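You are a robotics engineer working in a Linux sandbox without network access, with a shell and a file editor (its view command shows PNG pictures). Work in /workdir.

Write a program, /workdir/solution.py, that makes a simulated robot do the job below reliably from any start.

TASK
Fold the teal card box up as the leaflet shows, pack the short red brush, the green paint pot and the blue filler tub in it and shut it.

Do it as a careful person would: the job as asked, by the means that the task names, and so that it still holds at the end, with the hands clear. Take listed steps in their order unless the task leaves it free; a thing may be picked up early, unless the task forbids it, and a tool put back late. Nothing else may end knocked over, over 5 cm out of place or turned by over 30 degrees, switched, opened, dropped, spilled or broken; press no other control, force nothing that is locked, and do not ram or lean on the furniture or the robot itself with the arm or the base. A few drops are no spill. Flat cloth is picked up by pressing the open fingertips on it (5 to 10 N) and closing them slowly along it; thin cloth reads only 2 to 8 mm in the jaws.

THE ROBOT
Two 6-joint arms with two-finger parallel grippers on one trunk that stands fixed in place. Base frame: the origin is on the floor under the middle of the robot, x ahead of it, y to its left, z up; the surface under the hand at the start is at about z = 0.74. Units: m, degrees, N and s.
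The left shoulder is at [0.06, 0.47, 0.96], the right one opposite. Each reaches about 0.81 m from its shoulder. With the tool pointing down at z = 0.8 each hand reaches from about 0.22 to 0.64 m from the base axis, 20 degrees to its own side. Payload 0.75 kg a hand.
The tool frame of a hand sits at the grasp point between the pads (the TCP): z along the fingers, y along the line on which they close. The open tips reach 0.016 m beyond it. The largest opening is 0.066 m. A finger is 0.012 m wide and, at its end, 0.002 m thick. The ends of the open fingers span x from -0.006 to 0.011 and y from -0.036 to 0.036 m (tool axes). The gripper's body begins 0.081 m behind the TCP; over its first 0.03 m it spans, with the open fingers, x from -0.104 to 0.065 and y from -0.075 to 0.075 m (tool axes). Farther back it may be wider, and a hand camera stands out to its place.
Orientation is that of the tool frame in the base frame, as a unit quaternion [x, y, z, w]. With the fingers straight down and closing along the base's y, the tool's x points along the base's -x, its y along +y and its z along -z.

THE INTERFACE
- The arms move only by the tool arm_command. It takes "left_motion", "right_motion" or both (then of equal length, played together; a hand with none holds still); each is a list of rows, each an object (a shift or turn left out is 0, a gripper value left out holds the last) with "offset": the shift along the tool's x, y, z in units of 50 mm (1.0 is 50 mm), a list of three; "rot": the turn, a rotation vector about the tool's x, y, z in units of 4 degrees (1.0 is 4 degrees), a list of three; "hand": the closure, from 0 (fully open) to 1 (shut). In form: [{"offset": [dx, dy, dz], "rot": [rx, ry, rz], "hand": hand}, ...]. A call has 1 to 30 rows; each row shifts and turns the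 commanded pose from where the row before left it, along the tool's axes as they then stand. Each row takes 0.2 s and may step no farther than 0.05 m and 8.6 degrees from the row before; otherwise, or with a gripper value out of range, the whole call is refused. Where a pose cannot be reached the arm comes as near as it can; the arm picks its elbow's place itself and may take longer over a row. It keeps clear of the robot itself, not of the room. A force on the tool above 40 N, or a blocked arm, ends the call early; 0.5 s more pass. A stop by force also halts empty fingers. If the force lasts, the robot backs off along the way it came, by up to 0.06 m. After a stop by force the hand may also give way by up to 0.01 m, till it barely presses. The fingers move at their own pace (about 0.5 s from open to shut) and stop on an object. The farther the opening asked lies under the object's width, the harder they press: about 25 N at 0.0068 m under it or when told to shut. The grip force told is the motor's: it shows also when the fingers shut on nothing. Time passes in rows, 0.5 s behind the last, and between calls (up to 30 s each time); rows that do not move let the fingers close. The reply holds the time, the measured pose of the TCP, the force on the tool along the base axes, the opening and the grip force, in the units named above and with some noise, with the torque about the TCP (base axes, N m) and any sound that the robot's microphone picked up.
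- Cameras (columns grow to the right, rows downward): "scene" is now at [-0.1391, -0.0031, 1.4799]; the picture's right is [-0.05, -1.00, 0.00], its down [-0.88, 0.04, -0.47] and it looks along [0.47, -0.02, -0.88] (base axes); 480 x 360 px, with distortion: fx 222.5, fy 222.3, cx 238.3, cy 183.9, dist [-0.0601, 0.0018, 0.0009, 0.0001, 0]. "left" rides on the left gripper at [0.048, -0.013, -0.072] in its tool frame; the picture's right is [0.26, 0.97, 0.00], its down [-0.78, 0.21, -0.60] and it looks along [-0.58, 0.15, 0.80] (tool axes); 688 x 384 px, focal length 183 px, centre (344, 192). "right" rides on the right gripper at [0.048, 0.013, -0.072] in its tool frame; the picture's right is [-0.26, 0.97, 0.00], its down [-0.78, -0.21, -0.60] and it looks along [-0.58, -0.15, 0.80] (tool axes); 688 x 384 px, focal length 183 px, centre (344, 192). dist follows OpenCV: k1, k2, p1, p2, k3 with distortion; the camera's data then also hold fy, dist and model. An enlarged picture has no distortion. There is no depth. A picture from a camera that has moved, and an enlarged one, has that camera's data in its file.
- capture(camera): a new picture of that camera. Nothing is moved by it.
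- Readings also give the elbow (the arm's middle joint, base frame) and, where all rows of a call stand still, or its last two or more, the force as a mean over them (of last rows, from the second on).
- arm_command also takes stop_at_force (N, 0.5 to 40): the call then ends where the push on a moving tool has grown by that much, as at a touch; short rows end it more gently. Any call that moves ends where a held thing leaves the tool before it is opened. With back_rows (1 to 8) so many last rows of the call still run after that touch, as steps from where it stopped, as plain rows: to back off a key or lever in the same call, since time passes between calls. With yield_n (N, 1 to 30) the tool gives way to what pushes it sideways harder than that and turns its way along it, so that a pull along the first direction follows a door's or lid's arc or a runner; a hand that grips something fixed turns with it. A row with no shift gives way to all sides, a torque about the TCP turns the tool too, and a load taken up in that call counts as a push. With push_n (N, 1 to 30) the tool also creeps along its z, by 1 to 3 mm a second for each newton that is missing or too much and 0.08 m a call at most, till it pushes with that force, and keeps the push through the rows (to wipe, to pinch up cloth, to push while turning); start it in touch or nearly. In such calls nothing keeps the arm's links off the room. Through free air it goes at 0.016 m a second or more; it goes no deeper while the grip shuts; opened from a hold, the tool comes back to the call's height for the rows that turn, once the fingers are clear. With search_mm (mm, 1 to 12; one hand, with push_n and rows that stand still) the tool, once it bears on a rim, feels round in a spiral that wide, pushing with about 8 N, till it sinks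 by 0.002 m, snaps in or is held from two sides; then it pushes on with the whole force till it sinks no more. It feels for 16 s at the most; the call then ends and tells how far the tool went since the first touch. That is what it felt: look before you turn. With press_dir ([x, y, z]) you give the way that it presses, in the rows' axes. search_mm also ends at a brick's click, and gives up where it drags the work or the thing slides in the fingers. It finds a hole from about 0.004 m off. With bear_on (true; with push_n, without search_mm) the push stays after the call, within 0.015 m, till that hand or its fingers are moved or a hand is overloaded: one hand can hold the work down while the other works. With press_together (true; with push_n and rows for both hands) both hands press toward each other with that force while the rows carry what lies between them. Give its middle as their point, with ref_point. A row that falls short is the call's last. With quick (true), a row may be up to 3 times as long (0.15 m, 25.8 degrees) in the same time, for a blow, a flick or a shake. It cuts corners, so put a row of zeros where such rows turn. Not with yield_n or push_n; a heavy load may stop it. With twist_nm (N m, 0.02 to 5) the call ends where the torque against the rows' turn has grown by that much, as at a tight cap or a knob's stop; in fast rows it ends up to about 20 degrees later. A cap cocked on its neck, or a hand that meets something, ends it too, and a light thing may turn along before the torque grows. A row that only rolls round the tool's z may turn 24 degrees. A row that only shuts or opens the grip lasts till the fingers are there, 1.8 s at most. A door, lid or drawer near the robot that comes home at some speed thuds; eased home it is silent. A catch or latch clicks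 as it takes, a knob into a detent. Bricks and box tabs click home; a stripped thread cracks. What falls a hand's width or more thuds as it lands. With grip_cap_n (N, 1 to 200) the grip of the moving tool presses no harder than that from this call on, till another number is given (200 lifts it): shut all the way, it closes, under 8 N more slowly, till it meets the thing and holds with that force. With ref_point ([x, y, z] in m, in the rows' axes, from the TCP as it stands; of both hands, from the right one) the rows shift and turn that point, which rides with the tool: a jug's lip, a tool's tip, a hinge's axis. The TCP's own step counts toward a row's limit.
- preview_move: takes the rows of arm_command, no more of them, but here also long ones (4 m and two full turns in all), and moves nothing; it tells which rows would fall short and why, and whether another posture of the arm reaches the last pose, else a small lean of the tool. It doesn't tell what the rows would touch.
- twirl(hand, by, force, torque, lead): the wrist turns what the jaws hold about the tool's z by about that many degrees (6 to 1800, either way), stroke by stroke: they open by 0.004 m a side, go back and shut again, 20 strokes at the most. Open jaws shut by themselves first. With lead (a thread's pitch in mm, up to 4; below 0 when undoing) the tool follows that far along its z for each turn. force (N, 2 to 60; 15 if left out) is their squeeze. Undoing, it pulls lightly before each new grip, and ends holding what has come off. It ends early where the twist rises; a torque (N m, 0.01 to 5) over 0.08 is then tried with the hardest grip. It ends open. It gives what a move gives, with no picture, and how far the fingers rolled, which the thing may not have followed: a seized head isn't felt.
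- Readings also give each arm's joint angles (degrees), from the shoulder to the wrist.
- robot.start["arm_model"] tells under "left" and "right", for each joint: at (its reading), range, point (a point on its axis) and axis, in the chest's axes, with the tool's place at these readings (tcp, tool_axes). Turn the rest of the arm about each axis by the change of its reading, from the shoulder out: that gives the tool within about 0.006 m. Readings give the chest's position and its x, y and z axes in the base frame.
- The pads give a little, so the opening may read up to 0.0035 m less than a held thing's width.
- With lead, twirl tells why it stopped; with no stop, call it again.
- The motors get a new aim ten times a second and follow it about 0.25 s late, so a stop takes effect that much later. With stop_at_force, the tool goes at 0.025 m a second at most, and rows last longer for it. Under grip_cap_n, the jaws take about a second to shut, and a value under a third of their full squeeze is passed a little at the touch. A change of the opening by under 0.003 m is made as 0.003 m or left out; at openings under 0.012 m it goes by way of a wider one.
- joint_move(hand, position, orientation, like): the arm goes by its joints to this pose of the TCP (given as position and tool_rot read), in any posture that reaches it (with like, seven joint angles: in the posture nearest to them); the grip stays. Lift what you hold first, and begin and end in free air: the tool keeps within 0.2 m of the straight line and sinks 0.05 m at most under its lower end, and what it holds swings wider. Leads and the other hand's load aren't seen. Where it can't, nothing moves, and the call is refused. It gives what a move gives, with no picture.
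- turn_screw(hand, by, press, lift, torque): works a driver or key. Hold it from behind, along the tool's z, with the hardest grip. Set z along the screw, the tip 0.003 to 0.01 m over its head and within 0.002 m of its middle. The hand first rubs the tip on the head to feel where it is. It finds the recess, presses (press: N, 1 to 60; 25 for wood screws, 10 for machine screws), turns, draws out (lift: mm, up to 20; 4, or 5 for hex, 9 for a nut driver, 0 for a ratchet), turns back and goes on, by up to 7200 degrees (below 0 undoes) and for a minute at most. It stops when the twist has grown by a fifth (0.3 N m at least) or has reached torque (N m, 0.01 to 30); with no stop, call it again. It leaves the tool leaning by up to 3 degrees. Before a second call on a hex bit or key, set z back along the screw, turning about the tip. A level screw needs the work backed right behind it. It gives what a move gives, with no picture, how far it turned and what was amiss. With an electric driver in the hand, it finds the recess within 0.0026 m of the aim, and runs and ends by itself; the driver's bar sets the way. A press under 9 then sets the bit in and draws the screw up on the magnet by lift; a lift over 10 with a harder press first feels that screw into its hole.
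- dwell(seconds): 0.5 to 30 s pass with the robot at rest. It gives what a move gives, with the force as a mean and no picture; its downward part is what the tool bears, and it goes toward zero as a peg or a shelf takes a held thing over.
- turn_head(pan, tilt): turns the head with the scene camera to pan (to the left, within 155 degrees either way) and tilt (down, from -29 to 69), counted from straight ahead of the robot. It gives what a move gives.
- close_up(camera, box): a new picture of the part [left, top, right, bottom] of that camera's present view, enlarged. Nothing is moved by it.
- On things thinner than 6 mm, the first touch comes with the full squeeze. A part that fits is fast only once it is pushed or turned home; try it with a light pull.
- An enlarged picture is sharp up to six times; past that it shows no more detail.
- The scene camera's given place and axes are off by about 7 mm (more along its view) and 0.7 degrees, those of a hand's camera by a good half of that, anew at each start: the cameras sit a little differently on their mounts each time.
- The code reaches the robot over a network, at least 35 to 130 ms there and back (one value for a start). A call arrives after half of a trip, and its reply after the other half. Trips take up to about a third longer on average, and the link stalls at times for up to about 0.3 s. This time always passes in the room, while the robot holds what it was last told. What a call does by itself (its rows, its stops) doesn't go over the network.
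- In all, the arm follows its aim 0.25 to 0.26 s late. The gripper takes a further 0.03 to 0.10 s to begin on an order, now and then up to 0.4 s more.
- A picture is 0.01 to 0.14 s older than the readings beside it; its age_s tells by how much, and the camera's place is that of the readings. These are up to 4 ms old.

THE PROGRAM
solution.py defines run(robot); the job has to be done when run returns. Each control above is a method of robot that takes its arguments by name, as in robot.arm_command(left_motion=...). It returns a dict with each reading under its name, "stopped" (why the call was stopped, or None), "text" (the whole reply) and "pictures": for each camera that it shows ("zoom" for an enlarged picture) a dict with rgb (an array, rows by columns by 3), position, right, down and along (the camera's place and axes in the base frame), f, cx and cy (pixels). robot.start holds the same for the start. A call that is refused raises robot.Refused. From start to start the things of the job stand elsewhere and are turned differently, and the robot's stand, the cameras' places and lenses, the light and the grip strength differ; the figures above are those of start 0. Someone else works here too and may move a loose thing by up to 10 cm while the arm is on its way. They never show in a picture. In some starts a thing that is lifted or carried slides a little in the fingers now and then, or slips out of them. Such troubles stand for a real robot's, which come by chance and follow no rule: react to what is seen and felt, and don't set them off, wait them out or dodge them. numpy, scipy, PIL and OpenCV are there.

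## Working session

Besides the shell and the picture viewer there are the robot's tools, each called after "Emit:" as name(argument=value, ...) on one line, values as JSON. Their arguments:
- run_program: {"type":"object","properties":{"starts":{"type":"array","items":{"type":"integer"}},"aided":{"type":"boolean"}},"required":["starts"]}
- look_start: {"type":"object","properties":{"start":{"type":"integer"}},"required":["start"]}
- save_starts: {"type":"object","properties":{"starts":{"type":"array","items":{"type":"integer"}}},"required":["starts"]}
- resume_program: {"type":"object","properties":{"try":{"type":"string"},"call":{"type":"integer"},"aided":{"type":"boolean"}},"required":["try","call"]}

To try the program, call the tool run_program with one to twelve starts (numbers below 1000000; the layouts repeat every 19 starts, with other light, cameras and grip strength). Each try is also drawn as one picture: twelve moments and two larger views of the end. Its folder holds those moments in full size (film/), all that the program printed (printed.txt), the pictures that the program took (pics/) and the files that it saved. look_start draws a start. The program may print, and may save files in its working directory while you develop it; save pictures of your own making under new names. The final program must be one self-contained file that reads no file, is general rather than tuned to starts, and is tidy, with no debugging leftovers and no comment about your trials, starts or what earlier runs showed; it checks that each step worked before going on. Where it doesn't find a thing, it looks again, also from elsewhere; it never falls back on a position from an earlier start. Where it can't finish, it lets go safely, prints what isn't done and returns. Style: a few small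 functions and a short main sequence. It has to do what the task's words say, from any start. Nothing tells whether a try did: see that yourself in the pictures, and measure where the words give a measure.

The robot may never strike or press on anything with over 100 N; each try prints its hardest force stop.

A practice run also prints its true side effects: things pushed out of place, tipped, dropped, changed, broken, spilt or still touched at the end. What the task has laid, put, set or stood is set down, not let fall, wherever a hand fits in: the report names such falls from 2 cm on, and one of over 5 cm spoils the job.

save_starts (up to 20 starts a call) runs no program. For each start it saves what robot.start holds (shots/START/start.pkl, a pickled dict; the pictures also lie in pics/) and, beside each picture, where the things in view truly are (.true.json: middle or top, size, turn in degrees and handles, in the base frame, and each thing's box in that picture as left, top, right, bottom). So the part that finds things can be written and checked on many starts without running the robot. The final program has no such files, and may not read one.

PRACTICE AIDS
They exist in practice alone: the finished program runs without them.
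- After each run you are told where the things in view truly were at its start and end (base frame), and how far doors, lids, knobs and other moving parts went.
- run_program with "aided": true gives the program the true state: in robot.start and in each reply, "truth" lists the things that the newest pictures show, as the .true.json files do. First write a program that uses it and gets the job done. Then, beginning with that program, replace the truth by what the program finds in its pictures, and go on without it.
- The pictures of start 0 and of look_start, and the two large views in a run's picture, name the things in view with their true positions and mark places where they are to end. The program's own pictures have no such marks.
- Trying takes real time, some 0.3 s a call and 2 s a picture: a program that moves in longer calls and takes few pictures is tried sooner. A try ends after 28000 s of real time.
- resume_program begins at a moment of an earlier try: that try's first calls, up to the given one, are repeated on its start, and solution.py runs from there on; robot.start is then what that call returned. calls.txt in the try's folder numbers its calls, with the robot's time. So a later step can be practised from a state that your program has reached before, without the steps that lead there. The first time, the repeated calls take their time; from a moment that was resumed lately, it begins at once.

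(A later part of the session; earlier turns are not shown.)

```bash
cd /workdir && cat src/g_job.py
```

```text
# ---------------------------------------------------------------- the job

# Where the box stands for a step: the least x, the least distance from the table's near edge, y and yaw.
STATIONS = {'far side': (322, 85, -70, -5), 'near side': (397, 148, -70, -5), 'front': (355, 90, -25, -5),
            'back': (362, 90, 10, 0), 'far wing': (330, 85, 85, 0), 'near wing': (384, 135, 95, 0),
            'flap': (384, 135, 95, 0), 'packing': (345, 88, 10, 0), 'lid': (335, 72, -42, -14)}

# How a panel is folded up from the table: the left hand's pin, the side of the right hand's camera, that hand's place
# along the crease, its tilts for prying and for folding, the sweep, the angle to rest at, and the least that will do.
FOLDS = {'far side': ((-15, -5, 33), -Y, -58, (24, 17), (12, 20, 10), 88, 82),
         'near side': ((25, 55, 33), -Y, -2, (20, 9), (12, 20, 10), 88, 82),
         'far wing': ((0, -200, 34), -Y, -48, (22, 17), (10, 14, 4), 62, 45),
         'near wing': ((10, -198, 33), -Y, 48, (18, 8), (10, 14, 4), 62, 45),
         'flap': ((13, -178, 30), -X, 0, (-20, 0), (10, 20, 10), 86, 72)}

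# Postures over the blank in which the hands' cameras are used: u, v, height, lean, nod and yaw.
VIEWS = [(0, 30, 70, 25, 10, 0), (0, 50, 90, 20, 10, -70), (0, 30, 60, 0, 0, 0), (40, 30, 90, 20, 0, 70), (0, 20, 90, 10, -20, 0)]


class Job(Hands):
    def station(self, name):
        """Where a step is done; a near panel that is to be lifted ends either well on the table or well past its edge."""
        least, margin, y, yaw = STATIONS[name]
        overhangs = margin > 100 and least < self.near + margin - 32
        return on_table(least if overhangs else max(least, self.near + margin), y, yaw)

    def bring(self, name):
        """Move the box to a station, by a wall if it has one."""
        to = self.station(name)
        for reach, swing in (12, 4), (16, 6), (20, 7), (25, 8), (25, 8):
            self.look()
            if self.box.is_at(to, reach, swing) and self.box.T[0, 3] > to[0, 3] - 0.6 * reach:
                return
            if self.box.angle['front wall'] > 80:
                self.slide(self.grip_front(), to)
            elif self.box.angle['near side'] > 80:
                self.slide(self.grip_wall(self.R, 'near side', -Y), to)
            else:
                self.fetch(to)
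            self.clear_hands()
        raise Trouble('the box has not come along')

    def in_the_way(self, thing, T, margin=0):
        """Whether a thing stands where the box comes to be, or the hand that works at its front."""
        (x, y), radius = thing.spine(T).T, thing.width / 2 + margin
        in_lane = abs(x - self.station('front')[0, 3] - 12) < 30 + radius
        return (y - radius < 196 + 1.3 * thing.height * in_lane).any()

    def parking(self, thing, slot, nod):
        """The free place out of the way that is nearest to a slot."""
        def free(T):
            spine, radius, others = thing.spine(T), thing.width / 2, [other for other in self.things if other is not thing]
            gaps = [(spine[:, None] - other.spine(other.T)) / (radius + other.width / 2 + np.array([8, 26])) for other in others]
            gaps += [(spine - other.low_parts(other.T)) / (radius + 18) for other in others if other.long]
            return (spine[0, 0] - radius > self.near + 12 and T[1, 3] + radius < self.left - 12
                    and min(np.linalg.norm(gap, axis=-1).min() for gap in gaps) > 1 and not self.in_the_way(thing, T, 6))
        places = [on_table(x, y) for x in np.arange(max(274, 258 + 1.5 * nod), self.near + 300, 6) for y in range(200, 440, 6)]
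        for T in sorted(places, key=lambda T: (T[0, 3] > self.near + 260, distance(T, slot))):
            if free(T):
                return T
        raise Trouble(f'there is no room for the {thing.name}')

    def park(self, thing):
        def act():
            slot = on_table(max(367, self.near + 135) + 2.55 * thing.place[0], min(self.left - 40, 265))
            T, nod = self.reach_for(thing, slot[0, 3])
            self.carry(thing, T, nod, self.parking(thing, slot, nod))

        def done():
            self.find(*self.things)
            return not self.in_the_way(thing, thing.T)
        self.ensure(f'putting the {thing.name} aside', act, done)

    def prepare(self, station):
        """Put aside what is in the way, and bring the box to a station."""
        self.find(*self.things)
        for _ in range(6):
            blocking = [thing for thing in self.things if self.in_the_way(thing, thing.T)]
            if blocking:
                self.park(max(blocking, key=lambda thing: (max(thing.T[1, 3], 150), -thing.place[0])))
        self.bring(station)

    def get_ready(self):
        def again():
            self.prepare('far side')
            self.calibrate(VIEWS[1:] + VIEWS[:1], 6)
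        self.get_bearings()
        self.ensure('locating the hands', lambda: self.calibrate(VIEWS, 2), lambda: self.L.views and self.R.views)
        self.ensure('laying the blank ready', again, lambda: min(len(self.L.views), len(self.R.views)) >= 4)

    def fold(self, name):
        """Fold a panel up from the table."""
        pin, camera, along, (prying, folding), sweep, wanted, least = FOLDS[name]
        top, pushes = wanted / 0.665 + 11, cycle((13, 14, 16))

        def act():
            nonlocal top
            self.prepare(name)
            holder, bent, fork = self.pin(self.L, *pin), self.box.angle[name], Fork(self.box, name, camera, along, folding)
            if bent < 30:
                self.break_in(holder, self.R, Fork(self.box, name, camera, along, prying), next(pushes))
            else:
                self.R.travel(fork.at(extent(name) + 8, 25, 8, 60).T, 60)
            if bent > wanted - 25:
                top = min(top + (wanted - bent) / 0.665, 162)
            self.sweep(holder, self.R, fork, top, *sweep)

        def done():
            if self.inspect(*family(name)) < 15 or 'wing' in name:
                self.R.travel(Fork(self.box, name, camera, 0, 10).at(45, 70, 0, 66).T, 66)
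                measure(self.R.picture(), self.box, name, range(0, 94, 3), 0)
                self.measured([name])  #dev
                self.clear_hands()
            return self.box.angle[name] >= least
        self.ensure(f'folding the {name} up', act, done, 9)

    def fold_ears(self, end):
        ears = [f'{where} {end} ear' for where in (FAR, NEAR)]

        def unfolded():
            return [ear for ear in ears if self.box.angle[ear] < 72]

        def act():
            self.prepare(end)
            if end == 'front':
                self.pin(self.R, 0, -66, 28, 20, 40)
            else:
                self.L.follow([self.grip_front().step()])
            for ear in unfolded():
                self.glance()
                self.fold_ear(*((self.L, ear, 46) if end == 'front' else (self.R, ear, 40)))

        def done():
            self.inspect(*ears)
            return not unfolded()
        self.ensure(f'folding the {end} ears in', act, done)

    def fold_front(self):
        def lift():
            self.prepare('front')
            fork = Fork(self.box, 'front wall', -X)
            self.L.travel(fork.at(111, 40, 40, 62).T, 62)
            self.slip_under(self.grip_wall(self.R, 'near side', -Y), self.L, fork, 97, 8, about((100, 0, 0), Y, 9))
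            self.R.withdraw()
            self.stand_up(self.pin(self.R, 0, -66, 28, 20, 40), self.L, fork, 97, 12, 3, 90, 38)

        def roll():
            self.prepare('front')
            holder, fork = self.pin(self.R, 0, -66, 28, 20, 40), Fork(self.box, 'front wall', -X, finger=-1)
            self.roll_over(holder, self.L, fork)
            self.click_home(holder, self.L, fork)
        self.ensure('raising the front wall', lift, lambda: self.inspect('front wall') >= 25)
        self.ensure('rolling the front wall over the ears', roll, lambda: self.inspect('front wall') >= 82)

    def raise_back(self):
        def act():
            self.prepare('packing')
            grip, fork = self.grip_front(), Fork(self.box, 'back wall', -X)
            self.slip_under(grip, self.R, fork, 210, 14, about((0, 88, 0), -X, 5.3))
            self.stand_up(grip, self.R, fork, 210, 18, 8, 98, 55)
        self.ensure('raising the back wall', act, lambda: self.inspect_lid() >= 30)

    def pack(self, thing):
        def place():
            return self.box.T @ pose((*thing.place, CARD))

        def act():
            self.bring('packing')
            self.find(*self.things)
            self.carry(thing, *self.reach_for(thing, 0), place())

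        def done():
            self.look()
            self.find(thing)
            return thing.set_down and distance(thing.T, place()) < 14
        thing.set_down = False
        self.ensure(f'packing the {thing.name}', act, done)

    def shut(self):
        def act():
            if self.box.angle['lid'] < 55:
                grip = self.grip_wall(self.L, 'far side', -Y, 0, 30, 46, -30)
                self.slide(grip, self.station('lid'))
                self.glance(30)
                self.swing_lid(grip)
                self.tuck_wings()
            else:
                self.R.travel(self.astride(self.R, 90, self.box.angle['lid'] - 10, 100, 36).T, 66, height=150)
            self.tuck_flap()

        def done():
            self.robot.dwell(seconds=10)
            return self.inspect_lid() >= 176
        self.ensure('shutting the lid', act, done, 3)


def work(job):
    job.get_ready()
    job.fold('far side')
    job.fold('near side')
    job.fold_ears('front')
    job.fold_front()
    job.fold_ears('back')
    for name in 'far wing', 'near wing', 'flap':
        job.fold(name)
    job.raise_back()
    for thing in job.things:
        job.pack(thing)
    job.shut()


def run(robot):
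    try:
        work(Job(robot))
    except (Trouble, robot.Refused) as trouble:
        print(f'Not done: {trouble}, and all that comes after it.')
```

```bash
cd /workdir && cat src/f_ops.py
```

```text
# ---------------------------------------------------------------- hand movements

class Fork:
    """Poses of an open hand astride a crease, given by one fingertip in the crease's frame."""

    def __init__(self, box, name, camera, along=0, tilt=0, finger=1):
        self.box, self.name, self.along, self.tilt, self.finger = box, name, along, tilt, finger
        self.swing = self.sink = 0
        self.outer = np.sign(self.frame[:3, 1] @ camera)

    @property
    def frame(self):
        return self.box.crease(self.name) @ pose((0, self.along, -self.sink))

    def at(self, x, z, lean, gap, fx=0, fz=0):
        tip = np.array([0, self.finger * self.outer * gap / 2, 0])
        floor = (2 + (gap + 2) * (self.finger < 0)) * sin(lean) + 5 * abs(sin(self.tilt)) - 0.4
        R = turn(Z, -self.outer * self.swing) @ turn(Y, lean) @ turn(X, -self.outer * self.tilt)
        hand = pose((x, 0, max(z, floor)), R) @ aim(0, -Z, self.outer * X)
        return Step(self.frame @ hand @ pose(-tip), gap, self.frame[:3, :3] @ (fx, 0, fz), tip)

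    def on_edge(self, length, angle, lean, gap, inward=0, along=0, overlap=0):
        """The fingertip at the edge of a panel bent by an angle, or past the edge by an overlap."""
        R = turn(-Y, angle)
        x, _, z = R @ (length, 0, -CARD / 2) - turn(-Y, max(angle, 90 - lean)) @ X * overlap
        fx, _, fz = R @ (-inward, 0, along)
        return self.at(x, z, lean, gap, fx, fz)

    def tip_of(self, arm):
        return apply(inv(self.frame) @ arm.T, (0, self.finger * self.outer * arm.gap / 2, 0))[::2]

    def angle_of(self, arm):
        return heading(self.tip_of(arm)) + np.degrees(CARD / 2 / np.linalg.norm(self.tip_of(arm)))


class Holder:
    """A hand that keeps the box on the table."""

    def __init__(self, arm, T, force):
        self.arm, self.T, self.force = arm, T, force

    def step(self, share=1):
        return Step(self.T, None, -share * self.force * Z)

    def against(self, arm, steps):
        """Hold against the other hand's sideways push while it takes its steps."""
        def counter(step):
            push = -0.6 * step.force * [1, 1, 0]
            lever = (apply(step.T, step.at) - self.T[:3, 3]) * [1, 1, 0]
            return Step(self.T, None, push - self.force * Z, twist=np.cross(lever, push))
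        play({arm: steps, self.arm: [counter(step) for step in steps]})


class Hands(Workplace):
    """The movements that the job is made of."""

    def hover(self, arm, T, gap):
        """Come over a pose given in the box's frame, and see that the box hasn't been moved meanwhile."""
        before = self.box.T
        arm.travel(before @ raised(T, 62 - T[2, 3]), gap)
        self.look()
        if distance(before, self.box.T) > 15:
            raise Trouble('the box has been moved')
        return self.box.T @ T

    def pin(self, arm, u, v, tilt, force=20, gap=58, swing=0):
        """Press the box down with two fingertips, feeling for the height at which they meet it."""
        hand = aim((0, 0, CARD + 5 * sin(tilt)), (0, -arm.side * sin(tilt), -cos(tilt)), arm.side * X)
        T = self.hover(arm, pose((u, v, 0), turn(Z, swing)) @ hand, gap)
        holder, above = Holder(arm, raised(T, 3), force), raised(T, 15)
        arm.follow([Step(P) for P in line(arm.goal, above, 15) + line(above, holder.T, 5)]
                   + [holder.step(share) for share in np.linspace(0, 1, 5)])
        for _ in range(4):
            miss = arm.T[2, 3] - holder.T[2, 3] - 1
            if abs(miss) > 1:
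                holder.T = raised(holder.T, miss)
                arm.follow([holder.step()] * 2)
        print('pin height', holder.T[2, 3] - T[2, 3])  #dev
        self.rep('pinned', arm, '-')  #dev
        return holder

    def haul(self, holders, to):
        """Drag the flat blank along by the fingertips that pin it; returns how far it has lagged behind any of them."""
        paths = {}
        for holder in holders:
            poses = [P @ inv(self.box.T) @ holder.T for P in line(self.box.T, to, 10, 2)]
            pull = 0.45 * holder.force * unit(poses[-1][:3, 3] - holder.T[:3, 3])
            holder.T = poses[-1]
            paths[holder.arm] = [Step(T, None, pull - holder.force * Z) for T in poses + poses[-1:] * 2] + [holder.step()] * 2
        play(paths)
        self.box.T = to
        self.look()
        self.rep('hauled', holders[-1].arm, '-')  #dev
        return max(distance(holder.T, self.box.T @ inv(to) @ holder.T) for holder in holders)

    def fetch(self, to):
        """Drag the blank to a station: the right hand brings it near, and it takes both to turn it."""
        yaw, holders, lag = heading(self.box.T[:3, 0]), [], 0
        if abs(self.box.T[1, 3] - to[1, 3]) > 25 or not self.box.is_at(to, 90, 4):
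            spots = (np.clip(10 - 1.2 * yaw, 10, 50), -185), (50, -150), (55, -110)
            spot = max(spots, key=lambda spot: min(apply(self.box.T, (*spot, 0))[0], 285))
            holders.append(self.pin(self.R, *spot, 0, 12, 50, -yaw))
            askew = max(0, -yaw - 8)
            nearer = on_table(max(to[0, 3] + askew, 322 + 3 * askew), to[1, 3], yaw)
            if distance(self.box.T, nearer) > 25 and self.haul(holders, nearer) > 50:
                return
        u = np.clip(470 - apply(self.box.T, 109 * Y)[0], -45, 0)
        spot = (u, 109, 25, 15) if holders else (0, 10, 33, 14)
        holders.append(self.pin(self.L, *spot, 50, -heading(self.box.T[:3, 0])))
        for _ in range(3):
            if lag < 35 and not self.box.is_at(to, 5, 2 if len(holders) > 1 else 5):
                lag += self.haul(holders, to)

    def grip_wall(self, arm, name, camera, inset=0, radius=26, along=0, tilt=0):
        x, _, z = turn(-Y, self.box.angle[name]) @ (radius, 0, inset)
        T = self.hover(arm, inv(self.box.T) @ Fork(self.box, name, camera, along, tilt).at(x, z, 0, 0).T, 30)
        arm.follow([Step(P) for P in line(arm.goal, T, 10)] + [Step(T, 0)] * 3)
        self.rep('gripped', arm, name)  #dev
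        if arm.gap < 1 or arm.gap > 14:
            raise Trouble(f'the {name} is not between the fingers')
        return Holder(arm, T, 8)

    def grip_front(self):
        return self.grip_wall(self.L, 'front wall', -X, 3.3, 20)

    def slide(self, grip, to):
        """Move the box by the wall that is gripped."""
        T = to @ inv(self.box.T) @ grip.T
        grip.arm.follow([grip.step(0)] + [Step(P) for P in line(grip.T, T, 12, 3)] + [Step(T)] * 2)
        grip.T, self.box.T = T, to

    def pry(self, holder, arm, fork, push):
        """Hook a fingertip under a flat panel: one of its corners is pushed against the edge and rocked up, carrying
        the edge along, while the other stays on the table and is then swung into the gap."""
        length, tilt, steps = extent(fork.name), fork.tilt, []
        fork.sink = 7 * (apply(fork.frame, length * X)[0] < self.near - 8)
        for x, z, rocked, swing, inward, down in keyed(
                (9, 22, 0.1, 12, 0, 0), (5, 9, 4, 0.1, 12, 0, 0), (1, 9, 0, 0.1, 12, 0, 1), (2, 9, 0, 0.1, 12, 0, 5),
                (5, 2, 0, 0.1, 12, 7, 5), (4, 2, 0, 0.1, 12, push, 4), (7, 1, 0, 1, 12, push, 4), (1, 1, 0, 1, 12, push, 4),
                (5, -1, 0, 1, -1, push, 3)):
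            fork.tilt, fork.swing = rocked * tilt, swing * np.sign(tilt)
            steps.append(fork.at(length + x, z, 9, 62, -inward, -down))
        arm.travel(steps[0].T, 62)
        holder.against(arm, steps)
        self.rep('pried', arm, fork.name)  #dev

    def break_in(self, holder, arm, fork, push):
        """Pry a flat panel up and lift it until its crease keeps a bend that a fingertip can get well under."""
        def lifting(angle, share=1, reach=0):
            inward, along = push - angle / 12, min(angle / 18, 1) * 270 / length
            return fork.on_edge(length + reach, angle, 9, 62, share * inward, share * along, 1)

        def caught():
            return fork.tip_of(arm)[0] > length / 2
        self.pry(holder, arm, fork, push)
        length, top = extent(fork.name), 20
        holder.against(arm, [lifting(angle) for angle in (7, 10, 13, 16, 19, 20, 20)])
        self.rep(f'up {fork.angle_of(arm):.0f} {fork.tip_of(arm)}', arm, fork.name)  #dev
        for wanted, most in (22, 11), (20, 6):
            lacking = min(wanted - np.degrees((fork.tip_of(arm)[1] - 0.2) / length), most)
            if caught() and lacking > 0:
                holder.against(arm, [lifting(*key) for key in keyed((top,), (4, top + lacking), (3, top + lacking))])
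                top += lacking
                self.rep(f'more {top:.0f} {fork.tip_of(arm)}', arm, fork.name)  #dev
        self.rep(f'held {fork.angle_of(arm):.0f} {fork.tip_of(arm)}', arm, fork.name)  #dev
        lifted = caught()
        holder.against(arm, [lifting(top, *key) for key in keyed((0.5, 0), (2, 0, 2), (2, 0, 14))])
        if not lifted:
            raise Trouble('the fingertip has slipped off the edge')
        self.box.angle[fork.name] = 8
        self.glance()
        self.rep('off', arm, fork.name)  #dev

    def sweep(self, holder, arm, fork, top, overlap, lean, hold):
        """Get a fingertip under a panel's edge, fold the panel over, and hold it there while the crease sets."""
        def behind(angle, along):
            return fork.on_edge(length, angle, lean, 24, 0, along, overlap)
        length = extent(fork.name)
        arm.go(fork.at(length + 8, 6, 8, 60).T, gap=60, step=8)
        holder.against(arm, [fork.at(x, 0, 8, 60, -inward, -down) for x, inward, down in
                             keyed((length + 8, 0, 1), (2, length + 7, 0, 3), (4, length - 3, 9, 2))])
        self.rep('under', arm, fork.name)  #dev
        self.box.angle[fork.name] = 50
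        holder.against(arm, [fork.on_edge(length, *key) for key in keyed(
            (12, 8, 60, 11, 3, 6), (4, 30, 8, 60, 7, 4, overlap), (4, 55, 10, 50, 2, 4, overlap),
            (5, 85, 14, 36, 0, 4.5, overlap), (10, top - 4, lean, 24, 0, 6, overlap))])
        self.box.angle[fork.name] = aimed = top - 4
        self.glance()
        self.rep(f'top {fork.angle_of(arm):.0f}/{top:.0f}', arm, fork.name)  #dev
        for _ in range(3):
            if abs(top - fork.angle_of(arm)) > 2:
                aimed += np.clip(top - fork.angle_of(arm), -8, 12)
                holder.against(arm, [behind(aimed, 6)] * 2)
                self.rep(f'top {fork.angle_of(arm):.0f}', arm, fork.name)  #dev
        self.robot.dwell(seconds=hold)
        holder.against(arm, [behind(*key) for key in keyed((top, 5), (7, 0.55 * top, 0))])
        arm.go(raised(arm.goal, 40))
        self.box.angle.update({**dict.fromkeys(family(fork.name), -18), fork.name: 0.665 * (top - 11)})

    def fold_ear(self, arm, name, radius, top=143):
        """Push an ear round its upright crease with one fingertip, low down so that its wall stays upright."""
        fork = Fork(self.box, PANELS[name][0], arm.side * Y, tilt=15)
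        hinge = self.box.crease(name)[:3, 3] * [1, 1, 0] + (TABLE + 11) * Z
        inward, forward = -fork.frame[:3, 0], self.box.crease(name)[:3, 0]
        hand = fork.at(0, 0, 4, 0).T[:3, :3]
        finger = np.array([(a * (5 + 0.3 * s), b * fork.outer * (2 + 0.38 * s), -s)
                           for a in (1, -1) for b in (0, 1) for s in (0, 28)]) @ hand.T

        def behind(angle, gap, clear, force):
            along, normal = forward * cos(angle) + inward * sin(angle), inward * cos(angle) - forward * sin(angle)
            tip = hinge + min(radius, radius + 0.47 * angle) * along - normal * ((finger @ normal).max() + CARD / 2 + clear)
            at = fork.outer * gap / 2 * Y
            return Step(pose(tip, hand) @ pose(-at), gap, force * normal, at)
        arm.travel(behind(-55, 62, 2, 0).T, 62)
        arm.follow([behind(*key) for key in keyed((-55, 62, 2, 0), (5, -10, 62, 0, 0.5), (6, 40, 44, 0, 1.2),
                                                  (6, 90, 30, 0, 1), (7, top, 24, 0, 1.5))])
        self.rep('top', arm, name, PANELS[name][0])  #dev
        self.robot.dwell(seconds=7)
        arm.follow([behind(*key) for key in keyed((top, 24, 0, 1), (7, 75, 24, 3, 0))])
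        arm.go(raised(arm.goal, 45))
        self.box.angle[name] = 0.665 * (top - 11)

    def slip_under(self, grip, arm, fork, length, depth, tipping):
        """Tip the box by the wall that is gripped, and put a fingertip under the edge that rises."""
        level, steps = self.box.T, [fork.at(x, 3, 40, 62) for x in np.linspace(length + 14, length - depth, 6)]
        arm.travel(steps[0].T, 62)
        self.slide(grip, level @ tipping)
        self.rep('tipped', grip.arm, fork.name)  #dev
        arm.follow(steps)
        self.slide(grip, level)
        self.rep('under', arm, fork.name)  #dev

    def stand_up(self, holder, arm, fork, length, overlap, hold, top, rest):
        """Raise a wall by the far edge of the panels that hang on it, pushing lightly so that they stay straight."""
        rows, lift = int(length / 25) + 2, 250 / length
        holder.against(arm, [fork.on_edge(length, angle, lean, 62, *more) for angle, lean, *more in keyed(
            (700 / length, 40, 1, 0.5 * lift, overlap), (rows, 25, 40, 0.7 * lift, lift, overlap),
            (rows, 50, 40, 0, 0.7 * lift, overlap), (rows + 3, top, 25, 0, lift, 24))])
        self.rep('stand', arm, fork.name)  #dev
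        self.robot.dwell(seconds=hold)
        holder.against(arm, [fork.on_edge(length, angle, 25, 62, 0, *more) for angle, *more in
                             keyed((top, lift, 24), (rows, rest, 0, 10), (3, rest, 0, -12), (2, rest + 4, 0, -25))])
        self.box.angle[fork.name] = 42

    def roll_over(self, holder, arm, fork):
        """Stand the front wall up and roll its inner wall over the ears, one finger leading and one backing the wall."""
        def rolled(wall, top, bend, radius, lean, gap, force):
            R = turn(-Y, wall + bend)
            hinge = turn(-Y, wall) @ (45.3 * X + turn(-Y, top) @ X * 6.7)
            (x, _, z), (fx, _, fz) = hinge + R @ (radius, 0, -CARD / 2 - 2 * max(sin(wall + bend), 0)), R @ Z * force
            return fork.at(x, z, lean, max(gap, (2 - x) / cos(lean)), min(fx, 0), fz)
        wall = self.box.angle['front wall']
        if self.box.angle['inner wall'] > 20:
            keys = (wall, 40, 90, 36, 40, 62, 0), (9, 90, 70, 100, 30, 20, 42, 3)
            arm.travel(rolled(*keys[0]).T, 62, height=110)
        else:
            keys = ((wall - 4, 0, 0, 40, 20, 30, 0), (4, wall + 13, 0, 0, 36, 20, 40, 0.5), (7, 90, 0, 0, 36, 20, 60, 3),
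                    (7, 90, 30, 45, 34, 20, 51, 6), (6, 90, 55, 80, 24, 20, 44, 8))
            arm.travel(fork.at(97 * cos(wall) + 16, 97 * sin(wall) - 9, 20, 30).T, 30, height=120)
        self.box.angle.update({'wall top': 80, 'inner wall': 100})
        holder.against(arm, [rolled(*key) for key in keyed(
            *keys, (5, 90, 90, 100, 12, 20, 20, 14), (8, 90, 95, 105, 12, 20, 20, 14), (6, 90, 95, 115, 33, 16, 20, 6),
            (4, 90, 95, 135, 35, 6, 20, 5), (4, 90, 95, 150, 38, 0, 20, 5))])
        self.rep(f'rolled {fork.tip_of(arm)}', arm, *FRONT)  #dev

    def click_home(self, holder, arm, fork):
        """Squeeze the inner wall against the front wall, and rock it downward until its tabs click into their slots."""
        def closing(x, z, lean, down, opening=1):
            step = fork.at(x, z, lean, (1.6 - x) * cos(lean) - (47 - z) * sin(min(lean, 0)), 0, -down)
            step.gap *= opening
            return step
        arm.clicks = 0
        holder.against(arm, [closing(*key) for key in keyed((-27, 11, 0, 3), (3, -22, 8, -5, 2), (3, -15, 6, -6, 1), (3, -7, 6, 2, 2))]
                       + [closing(-7, 6, 2, 2, 0)] * 4)
        self.rep(f'squeezed {fork.tip_of(arm)} {arm.grip}', arm, *FRONT)  #dev
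        for lean, down in (-10, 12), (-14, 14), (-18, 16), (-18, 20):
            if not arm.clicks:
                arm.follow([closing(-7, 6, *key, 0) for key in keyed((4, 4), (3, 2, down), (8, lean, down), (4, 0, 8))])
                self.rep(f'rocked {lean}', arm, *FRONT)  #dev
        gap = 30 if arm.clicks else 66
        arm.follow([fork.at(-3 - opening / 2, z, 0, opening) for z, opening in keyed((9, 9), (4, 12, gap), (5, 90, gap))])
        self.rep('out', arm, *FRONT)  #dev
        self.box.angle['front wall'] = 90 if arm.clicks else 50

    def astride(self, arm, wall, lid, reach, u, down=0, squeeze=0):
        """One fingertip on the lid, u from its middle, and the other lower down beside the wing on that side."""
        out, tilt = -arm.side, (-4 if arm.side > 0 else np.interp(wall + lid, (90, 155), (50, 38)))
        top = self.box.T @ pose((0, -86.5, CARD / 2), turn(X, 180 - wall)) @ pose(45 * Y, turn(X, -lid))
        slant, lean = turn(X, wall + lid + tilt - 180), turn(Y, out * 22)
        R = lean @ slant if arm.side > 0 else slant @ lean
        hand = pose((out * u, reach, CARD / 2 + 5 * abs(slant[1, 2])), R) @ aim(0, -Z, X) @ pose(out * 33 * Y)
        return Step(top @ hand, 66, top[:3, :3] @ (-out * squeeze, 0, -down), out * 33 * Y * np.sign(squeeze - 0.1))

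    def press_lid(self, arms, *keys):
        """Take hands astride the lid through keys of its angle, their u, their push and their squeeze."""
        play({arm: [self.astride(arm, 90, lid, 100, *more) for lid, *more in keyed(*keys)] for arm in arms})
        self.box.angle.update({'back wall': 90, 'lid': keyed(*keys)[-1][0]})
        self.rep(f'lid {keys[-1]}', arms[-1], *LID)  #dev

    def swing_lid(self, holder):
        """Stand the back wall up by the lid, and bring the lid forward until its wings are just over the sides."""
        R, wall, lid = self.R, self.box.angle['back wall'] - 12, min(self.box.angle['lid'], 34)
        steps = [self.astride(R, *key) for key in keyed(
            (wall, lid, 190, 52, 0), (3, wall, lid, 150, 52, 0), (5, max(60, wall), lid, 145, 52, 0.5),
            (6, 90, lid, 130, 52, 1.5), (7, 90, 34, 100, 52, 2.5))]
        R.travel(steps[0].T, 66, height=150)
        holder.against(R, steps)
        holder.arm.withdraw()
        self.box.angle.update({'back wall': 90, 'lid': 35})
        self.rep('swung', R, *LID)  #dev

    def tuck_wings(self):
        """Squeeze the wings together with both hands, and lower the lid until they are between the sides."""
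        L, R = self.L, self.R
        L.go(pose((0, 90, 20)) @ L.goal)
        self.glance()
        ready = self.astride(L, 90, 31, 100, 54).T
        L.travel(pose((0, 160, 60)) @ ready, 66, height=200)
        L.go(pose((0, -5, 60)) @ ready, ready)
        self.press_lid((L, R), (34, 53, 1, 0), (2, 35, 44, 1, 0), (8, 38, 18, 1, 11), (1, 38, 18, 1, 11))
        span = (apply(R.T, 33 * Y) - apply(L.T, -33 * Y)) @ self.box.T[:3, 0]
        print('span', span)  #dev
        if span > 163:
            raise Trouble('the wings have not gone in')
        self.press_lid((L, R), (38, 18, 1, 11), (6, 62, 18, 2, 9), (1, 62, 18, 2, 9), (4, 64, 36, 2, 0))
        L.go(pose((-10, 0, 70)) @ L.goal, pose((-10, 160, 90)) @ L.goal)
        self.box.angle.update({'far wing': 88, 'near wing': 88})
        pic = self.glance(40)
        for wing in 'far wing', 'near wing':
            measure(pic, self.box, wing, range(0, 76, 5), 400)
            if self.box.angle[wing] < 80:
                raise Trouble(f'the {wing} is outside')

    def tuck_flap(self):
        """Push the flap back with the left fingertips while the right hand presses the lid home."""
        def prongs(v, z, push=0):
            return Step(self.box.T @ aim((0, v, z), (0, -sin(40), -cos(40)), -X), 50, -push * self.box.T[:3, 1])
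        L, R = self.L, self.R
        L.travel(prongs(135, 62).T, 50, height=110)
        self.press_lid([R], (self.box.angle['lid'], 36, 2), (3, 73, 36, 3))
        self.glance(30)
        L.follow([prongs(*key) for key in keyed((125, 60, 0), (3, 92, 59, 0), (4, 78.5, 59, 1.5))])
        self.rep('prongs', L, *LID)  #dev
        self.snap('prongs', (0, 50, 50), 40)  #dev
        self.press_lid([R], (73, 36, 3), (4, 80, 36, 4))
        L.follow([prongs(*key) for key in keyed((78.5, 59), (2, 92, 63), (3, 140, 75))])
        self.press_lid([R], (80, 36, 4), (4, 90, 36, 4))
        self.robot.dwell(seconds=8)
        self.press_lid([R], (90, 36, 4), (3, 90, 38, 0), (4, 82, 42, 0))
        R.go(pose((-30, -50, 60)) @ R.goal)
        self.box.angle.update({'lid': 91, 'flap': 90})

    def grasp(self, thing, farthest):
        """A thing's pose, turned as the left hand best takes it, and how far that hand leans to keep its wrist near."""
        walls = apply(self.box.T, rim(PANELS['base'][3])[:, :3])[:, :2]
        near = [(other.spine(other.T), other.width / 2) for other in self.things if other is not thing] + [(walls, 5)]

        def cost(choice):
            T, nod = choice
            room = min(np.linalg.norm(thing.low_parts(T, nod) - points, axis=-1).min() - radius for points, radius in near)
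            return 5 * self.L.overreach(T @ thing.hold(nod)) - min(room, 22) + abs(heading(T[:3, 0])) / 20 + nod / 3
        yaws = [(heading(thing.T[:3, 0]) + 110) % 180 - 110] if thing.long else range(-100, 61, 20)
        nods = np.interp(max(thing.T[0, 3], farthest), (380, 480), (0, 20)), 28, 38
        return min([(on_table(*thing.T[:2, 3], yaw), nod) for yaw in yaws for nod in nods], key=cost)

    def reach_for(self, thing, farthest):
        """Bring the open left hand over a thing, following it if it has been moved."""
        confirmed = False
        for _ in range(6):
            T, nod = self.grasp(thing, farthest)
            self.L.travel(raised(T @ pose(-1.5 * nod * thing.long * X) @ thing.hold(nod), 55), 66)
            seen = thing.find(self.L.picture(), T[:2, 3], 170)
            print('hand sees', thing.name, None if seen is None else difference(thing.T, seen)[[0, 1, 5]], 'yaw', heading(T[:3, 0]), 'nod', nod)  #dev
            if seen is not None:
                swung, thing.T = (heading(seen[:3, 0]) - heading(T[:3, 0]) + 90) % 180 - 90, seen
                if distance(T, seen) < 15 and abs(swung * thing.long) < 15:
                    return pose(seen[:3, 3], turn(Z, swung * thing.long) @ T[:3, :3]), nod
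            elif confirmed:
                return T, nod
            else:
                self.clear_hands()
                self.find(thing)
                confirmed = distance(T, thing.T) < 8
        raise Trouble(f'the {thing.name} does not stay put')

    def carry(self, thing, T, nod, to):
        """Pick a thing up, take it along just over what is in between, and set it down."""
        def holding():
            return thing.width - 12 < L.gap < thing.width + 3
        L, start, end, box = self.L, T @ thing.hold(nod), to @ thing.hold(nod), self.box.T
        into_box = to[2, 3] > TABLE + 1
        height = 51 if into_box else 42
        L.go(raised(start, 45), start, gap=thing.opening, step=12)
        L.follow([Step(start, 0)] * 4)
        self.rep('grip', L, '-')  #dev
        try:
            if holding():
                L.go(raised(start, height), raised(end, height), step=20)
            if holding() and into_box:
                self.look()
                L.go(raised(self.box.T @ inv(box) @ end, height))
        finally:
            if holding():
                spot = raised(L.goal, end[2, 3] - L.goal[2, 3])
                L.follow([Step(P) for P in line(L.goal, raised(spot, 8), 15) + line(raised(spot, 8), spot, 3)])
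            thing.set_down = holding()
            self.rep('down', L, '-')  #dev
            L.follow([Step(L.goal, thing.width + 14)] * 3 + [Step(raised(L.goal, h)) for h in (5, 15, 35, 55)])


FRONT = ('front wall', 'wall top', 'inner wall', 'far front ear', 'near front ear', 'far side', 'near side')  #dev
LID = ('back wall', 'lid', 'flap', 'far wing', 'near wing')  #dev
```

```bash
cd /workdir && cat src/e_look.py src/x_dev.py
```

```text
# ---------------------------------------------------------------- the workplace

class Workplace:
    """The two arms, and what the cameras have shown of the table, the box and the things."""

    def __init__(self, robot):
        self.robot, self.L, self.R = robot, Arm(robot, 'left'), Arm(robot, 'right')
        self.box, self.things, self.correction = Box(on_table(400, -100)), things(), np.eye(4)
        self.gains, self.wide, self.near, self.left = white_balance(Picture(robot.start['pictures']['scene'])), None, None, None

    def clear_hands(self):
        rest = {arm: pose((300, arm.side * 420, TABLE + 190)) @ DOWN for arm in (self.L, self.R)}
        for _ in range(3):
            away = [arm for arm in rest if distance(arm.goal, rest[arm]) > 30]
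            with suppress(Trouble):
                play({arm: arm.way_out() for arm in away if arm.goal[2, 3] < TABLE + 45 or self.box.angle['lid'] > 20})
            with suppress(Trouble):
                play({arm: arm.route(rest[arm], height=120) for arm in away})
        if self.L.drift + self.R.drift > 300:
            for arm in rest:
                arm.jump(rest[arm])

    def ensure(self, what, act, done, tries=5):
        """Do a step, take the hands away and check it; try again if it didn't come off."""
        for _ in range(tries):
            try:
                act()
            except (Trouble, self.robot.Refused) as trouble:
                print(f'{what}: {trouble}')
            with suppress(Trouble, self.robot.Refused):
                self.clear_hands()
                if done():
                    return
        raise Trouble(what)

    def view(self, points, margin):
        """An enlarged picture of the part of the scene that holds the points."""
        p = self.wide.pixel(points)
        middle, half = (p.max(0) + p.min(0)) / 2, max((np.ptp(p, axis=0) + 2 * margin) / [8, 6]) * np.array([4, 3])
        corners = np.clip([middle - half, middle + half], 0, self.wide.teal.shape[::-1])
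        reply = self.robot.close_up(camera='scene', box=[int(c) for c in corners.ravel()])
        return Picture(reply['pictures']['zoom'], self.gains, self.correction)

    def survey(self, swing):
        for pan, tilt in (0, 58), (-25, 58), (25, 58), (0, 42):
            self.robot.turn_head(pan=pan, tilt=tilt)
            self.wide = Picture(self.robot.capture(camera='scene')['pictures']['scene'], self.gains, self.correction)
            if locate_box(self.wide, self.box, 300, swing):
                return
        raise Trouble('finding the box')

    def look(self, reach=120):
        """See where the box is now, within a reach of where it should be."""
        for margin in 12, 40, 12:
            before, pic = self.box.T, self.view(np.vstack(self.box.outlines(self.wide.T[:3, 3])), margin)
            if locate_box(pic, self.box, reach, reach // 4) and distance(before, self.box.T) < 40:
                self.seen(before)  #dev
                return pic
        raise Trouble('seeing the box')

    def glance(self, reach=20):
        """Correct the place of the box while a hand holds it, if enough of it shows."""
        before = self.box.T  #dev
        pic = self.view(np.vstack(self.box.outlines(self.wide.T[:3, 3])), 12)
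        locate_box(pic, self.box, reach, reach // 4)
        self.seen(before)  #dev
        return pic

    def inspect(self, *names):
        """Find the box with the hands clear and measure some creases; returns the first one's angle."""
        try:
            pic = self.look()
        except Trouble:
            self.survey(39)
            pic = self.look()
        for name in names:
            measure(pic, self.box, name, np.arange(-51 if 'ear' in name.split() else 0, self.box.angle[name] + 40, 3))
        locate_box(pic, self.box, 12, 3)
        for name in names:
            measure(pic, self.box, name, self.box.angle[name] + np.arange(-6, 7), 0)
        self.measured(names)  #dev
        return self.box.angle[names[0]]

    def inspect_lid(self):
        """Find the box however far its lid has sprung open; returns how far the lid has come round."""
        boxes = [self.box.with_lid(*angles) for angles in ((0, 0), (22, 0), (44, 0), (45, 18), (68, 40), (90, 62), (90, 91))]
        pic = self.view(np.vstack([P for box in boxes for P in box.outlines(self.wide.T[:3, 3])]), 15)
        fits = [(measure(pic, box, 'back wall', box.angle['back wall'] + np.arange(-12, 13, 4), 0), box)
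                for box in boxes if locate_box(pic, box, 120, 30)]
        self.box = max(fits, key=lambda fit: fit[0], default=(0, self.box))[1]
        return self.inspect('lid', 'back wall', 'lid') + self.box.angle['back wall']

    def find(self, *wanted):
        """Look for things with the head's camera and, if need be, with the left hand's from several places."""
        pic = self.view([(self.near + x, y, TABLE) for x in (0, 400) for y in (-130, self.left)], 8)
        for thing in wanted:
            T = thing.find(pic, (self.near + 100, 170), 300)
            for y in 300, 150, 0:
                if T is None:
                    self.L.travel(pose((self.near + 80, y, TABLE + 200)) @ DOWN, 66, height=200)
                    T = thing.find(self.L.picture(), (self.near + 100, 170), 300)
            self.clear_hands()
            if T is None:
                raise Trouble(f'finding the {thing.name}')
            thing.T = T
            self.found(thing)  #dev

    def get_bearings(self):
        """Find the box and the table's edges, and level the head's camera by the flat blank."""
        self.clear_hands()
        self.survey(180)
        pic = self.look()
        fit = locate_camera(pic, pic.T, self.box, (5, 3, 2, 2))
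        if fit:
            self.correction = inv(pic.T) @ fit[0]
            self.wide.T = self.wide.T @ self.correction
        self.near, self.left = table_edges(self.wide)
        print('correction', difference(np.eye(4), self.correction), 'edges', self.near, self.left)  #dev

    def recentre(self):
        """Shift the frame of the head's camera onto the robot's, by what both arms make of the difference."""
        shift = pose((*-(self.L.error[6:8] + self.R.error[6:8]) / 2, 0))
        self.correction = self.correction @ inv(self.wide.T) @ shift @ self.wide.T
        self.wide.T, self.box.T = shift @ self.wide.T, shift @ self.box.T
        self.near, self.left = self.near + shift[0, 3], self.left + shift[1, 3]
        self.gauge = self.gauge if self.gauge is None else self.gauge @ inv(shift)  #dev
        print('recentred', shift[:2, 3], 'edges', self.near, self.left, self.gauge is None or apply(self.gauge, (370, 0, 740)) - (370, 0, 740))  #dev
        for arm in self.L, self.R:
            arm.views = [(q, shift @ camera, weight) for q, camera, weight in arm.views]
            arm.refit()

    def calibrate(self, views, enough):
        """Hold each hand over the flat blank in several postures, until it has enough good views."""
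        for arm in self.R, self.L:
            for u, v, z, lean, nod, yaw in views:
                T = pose(apply(self.box.T, (u, arm.side * v, z)), turn((-arm.side * lean, -nod, 0), 1) @ turn(Z, yaw)) @ DOWN
                while arm.overreach(T):
                    T = pose(10 * unit(arm.points[1] - T[:3, 3]) * [1, 1, 0]) @ T
                arm.travel(T, 66, height=90)
                self.look()
                if not arm.mount_found:
                    arm.find_mount()
                arm.calibrate(self.box)
                if len(arm.views) >= enough:
                    break
            print(arm.name, 'error', arm.error)  #dev
            self.clear_hands()
        self.recentre()


# ================= dev helpers
import pickle, base64, zlib
np.set_printoptions(precision=1,suppress=True,linewidth=200)
OUT=[]
def print(*a): OUT.append(' '.join(f'{x:.1f}' if isinstance(x,float) else str(x) for x in a)+'\n')
class Rec:
    def __init__(s,robot): s.r=robot; s.start=robot.start; s.Refused=robot.Refused; s.log=[]; s.truth={t['name']:t for t in robot.start.get('truth',[])}; s.fresh=list(s.truth); s.n=0; s.tag=''; s.time=0
    def __getattr__(s,f):
        def g(**k):
            r=getattr(s.r,f)(**k); s.n+=1; s.time=r.get('time_s',s.time)
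            if r.get('truth'): s.truth.update({t['name']:t for t in r['truth']}); s.fresh=[t['name'] for t in r['truth']]
            d={a:b for a,b in r.items() if a!='pictures'}; d['pictures']={c:{a:b for a,b in p.items() if a!='rgb'} for c,p in r.get('pictures',{}).items()}; d['tag']=s.tag
            s.log.append((s.n,f,k,d))
            if r.get('stopped'): print('STOPPED',s.n,r['stopped'])
            extra=[l for l in r.get('text','').split('\n') if l and not l.startswith(('left_','right_','time_s','chest','head pan')) and 'joints allow' not in l and 'stops so far' not in l]
            if extra and f not in('capture','close_up'): print('TEXT',s.n,' '.join(extra)[:300])
            return r
        return g
TRUE={n:'teal card box '+n.replace('far','left').replace('near','right').replace('wing','lid wing').replace('flap','lid flap') for n in list(PANELS)[1:]}
SHORT=dict(zip(list(PANELS)[1:],'F T I B L FL fS fF fB fW nS nF nB nW'.split()))
MARKS={'side':((86.5,0),(109.1,0)),'front ear':((109.8,83.4),(109,112)),'back ear':((109.8,-83),(109,-108.5)),'wing':((81.8,-213.3),(99.3,-216)),'front wall':((0,86.6),(0,109.5)),'wall top':((0,131.8),(0,135.3)),'inner wall':((0,138.5),(0,160.7)),'back wall':((0,-86.5),(0,-109.1)),'lid':((0,-131.4),(0,-213))}
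def true_box(truth,fresh=None,flat=True):
    b=Box(np.eye(4)); P=[[0,0,1.4]]; Q=[truth['teal card box']['centre']]
    for n,t in TRUE.items():
        if t in truth: b.angle[n]=truth[t]['now']
    if fresh and TRUE['back wall'] not in fresh and TRUE['lid'] in fresh:
        t=truth['teal card box']; p=apply(inv(on_table(*np.array(t['centre'][:2])*1000,t['yaw']+180)),np.array(truth[TRUE['lid']]['centre'])*1000); b.angle['back wall']=heading((-86.5-p[1],p[2]-1.4))-0.65*b.angle['lid']
    for n,t in TRUE.items():
        m=MARKS.get(n.replace('far ','').replace('near ',''))
        if m and t in (fresh or truth) and ('wing' not in n or b.angle['back wall']<1) and all(TRUE[p] in (fresh or truth) for p in [PANELS[n][0]] if p!='base'):
            for (u,v),key in zip(m,('pivot','centre')): P.append(apply(b.panel(n),(u*(-1 if 'near' in n else 1),v,1.4))); Q.append(truth[t][key])
    P,Q=np.array(P),np.array(Q)*1000
    if len(P)<4:
        t=truth['teal card box']; b.T=on_table(Q[0,0],Q[0,1],t['yaw']+180); return b
    U,_,V=np.linalg.svd((Q-Q.mean(0)).T@(P-P.mean(0))); R=U@np.diag([1,1,np.linalg.det(U@V)])@V
    b.T=pose(Q.mean(0)-R@P.mean(0),R)
    if flat: b.T=on_table(b.T[0,3],b.T[1,3],heading(R[:,0]))
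    return b
def est_force(a):
    qc=a.solve(a.command,a.q)[0]; sag,play=a.slack(a.q); F,p,ax=a.chain(a.q); w=1/(play*STIFFNESS)
    return np.linalg.lstsq(np.cross(ax,F[:3,3]-p)/1000*w[:,None],STIFFNESS*(qc+sag-a.q-play*a.lead)*w,rcond=None)[0]
ITEM={'red brush':'short red brush','blue tub':'blue filler tub','green pot':'green paint pot'}
class Halt(Exception): pass
class Dev(Job):
    def __init__(s,robot):
        rec=Rec(robot); s.skip=s.count=s.depth=0; s.gauge=None
        if RESUME:
            st=pickle.loads(zlib.decompress(base64.b64decode(RESUME))); rec.n=st['n']; rec.truth={**st['truth'],**rec.truth}
            def make(C,d): o=C.__new__(C); o.__dict__.update(d); return o
            s.__dict__.update(st['job']); s.robot=rec; s.L,s.R=(make(Arm,{**st[k],'robot':rec}) for k in 'LR'); s.box=make(Box,st['box']); s.wide=make(Picture,{**st['wide'],'teal':np.zeros((360,480))})
            s.things=things()
            for t,d in zip(s.things,st['things']): t.__dict__.update(d)
            s.skip=st['count']
            for a in s.L,s.R:
                was=a.told; a.read(robot.start)
                if distance(was,a.told)>3: print('DIVERGED',a.name); a.aimed=a.q; a.lose_command()
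        else: Job.__init__(s,rec)
    def get_bearings(s):
        if not s.skip: Job.get_bearings(s); s.gauge=None
    def ensure(s,what,act,done,tries=5):
        if s.depth==0:
            s.count+=1
            if s.count<=s.skip: return
            if s.count>STOP: raise Halt
        print('  '*s.depth+'==',s.count,what,'t',s.robot.time); s.depth+=1; s.robot.tag=f'{s.count}'
        try: Job.ensure(s,what,act,done,min(tries,TRIES+2*(tries>5)))
        finally: s.depth-=1
        if s.depth==0: s.mark()
    def mark(s):
        s.robot.dwell(seconds=0.5)
        st=dict(n=s.robot.n,truth=s.robot.truth,count=s.count,job={k:getattr(s,k) for k in ('correction','near','left','gauge','gains')},box=s.box.__dict__,things=[dict(T=t.T,set_down=t.set_down) for t in s.things],wide={k:getattr(s.wide,k) for k in ('T','f','c','k')},**{k:{x:y for x,y in a.__dict__.items() if x!='robot'} for a,k in ((s.L,'L'),(s.R,'R'))})
        pickle.dump(st,open(f'ck_{s.count}.pkl','wb'))
    def true(s,flat=True): return true_box(s.robot.truth,s.robot.fresh,flat) if 'teal card box' in s.robot.truth else None
    def seen(s,before):
        b=s.true()
        if b is None: return
        if s.gauge is None: s.gauge=b.T@inv(s.box.T)
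        d=difference(b.T,s.gauge@s.box.T)[[0,1,5]]
        if abs(d).max()>5.5 or distance(before,s.box.T)>15: print(f'[{s.robot.n}] look err',d,'moved',difference(before,s.box.T)[[0,1,5]])
    def measured(s,names):
        b=s.true(); print(f'[{s.robot.n}] measured',' '.join(f"{SHORT[n]}={s.box.angle[n]:.0f}"+(f"({b.angle[n]:.0f})" if b else '') for n in dict.fromkeys(names)),'at',s.box.T[:2,3],heading(s.box.T[:3,0]))
    def found(s,t):
        q=s.robot.truth.get(ITEM[t.name])
        if q and s.gauge is not None:
            d=(s.gauge@t.T)[:2,3]-np.array(q['centre'][:2])*1000
            if abs(d).max()>9: print(f'[{s.robot.n}] find err',t.name,d)
    def state(s,*ks):
        b=s.true(False)
        if b is None: return ''
        return f"box {b.T[:3,3]-[0,0,TABLE]} {rotvec(b.T[:3,:3])} "+' '.join(f"{SHORT[n]}={a:.0f}"+('' if TRUE[n] in s.robot.fresh else '?') for n,a in b.angle.items() if (n in ks if ks else abs(a)>1))
    def rep(s,tag,a,*ks): print(f'[{s.robot.n}] .',tag,s.state(*ks),'| gap',a.gap,'err',s.box.T[:3,:3].T@difference(a.goal,a.T)[:3],'F',(s.box.T[:3,:3].T@est_force(a)).round())
    def snap(s,tag,P=(0,0,20),w=50):
        if not SNAPS: return
        old,s.robot.tag=s.robot.tag,tag; u,v=s.wide.pixel(apply(s.box.T,P))
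        s.robot.close_up(camera='scene',box=[int(u-w),int(v-w*.75),int(u+w),int(v+w*.75)]); s.robot.tag=old
SNAPS=True; TRIES=3
def run(robot):
    d=Dev(robot)
    try: work(d); print('ALL DONE',d.state())
    except Halt: pass
    except Exception:
        import traceback; print(traceback.format_exc()[-900:])
    finally:
        print('end t',d.robot.time,'calls',d.robot.n)
        pickle.dump((d.robot.start,d.robot.log),open('log.pkl','wb'))
        open('out.txt','w').write(''.join(OUT))
```

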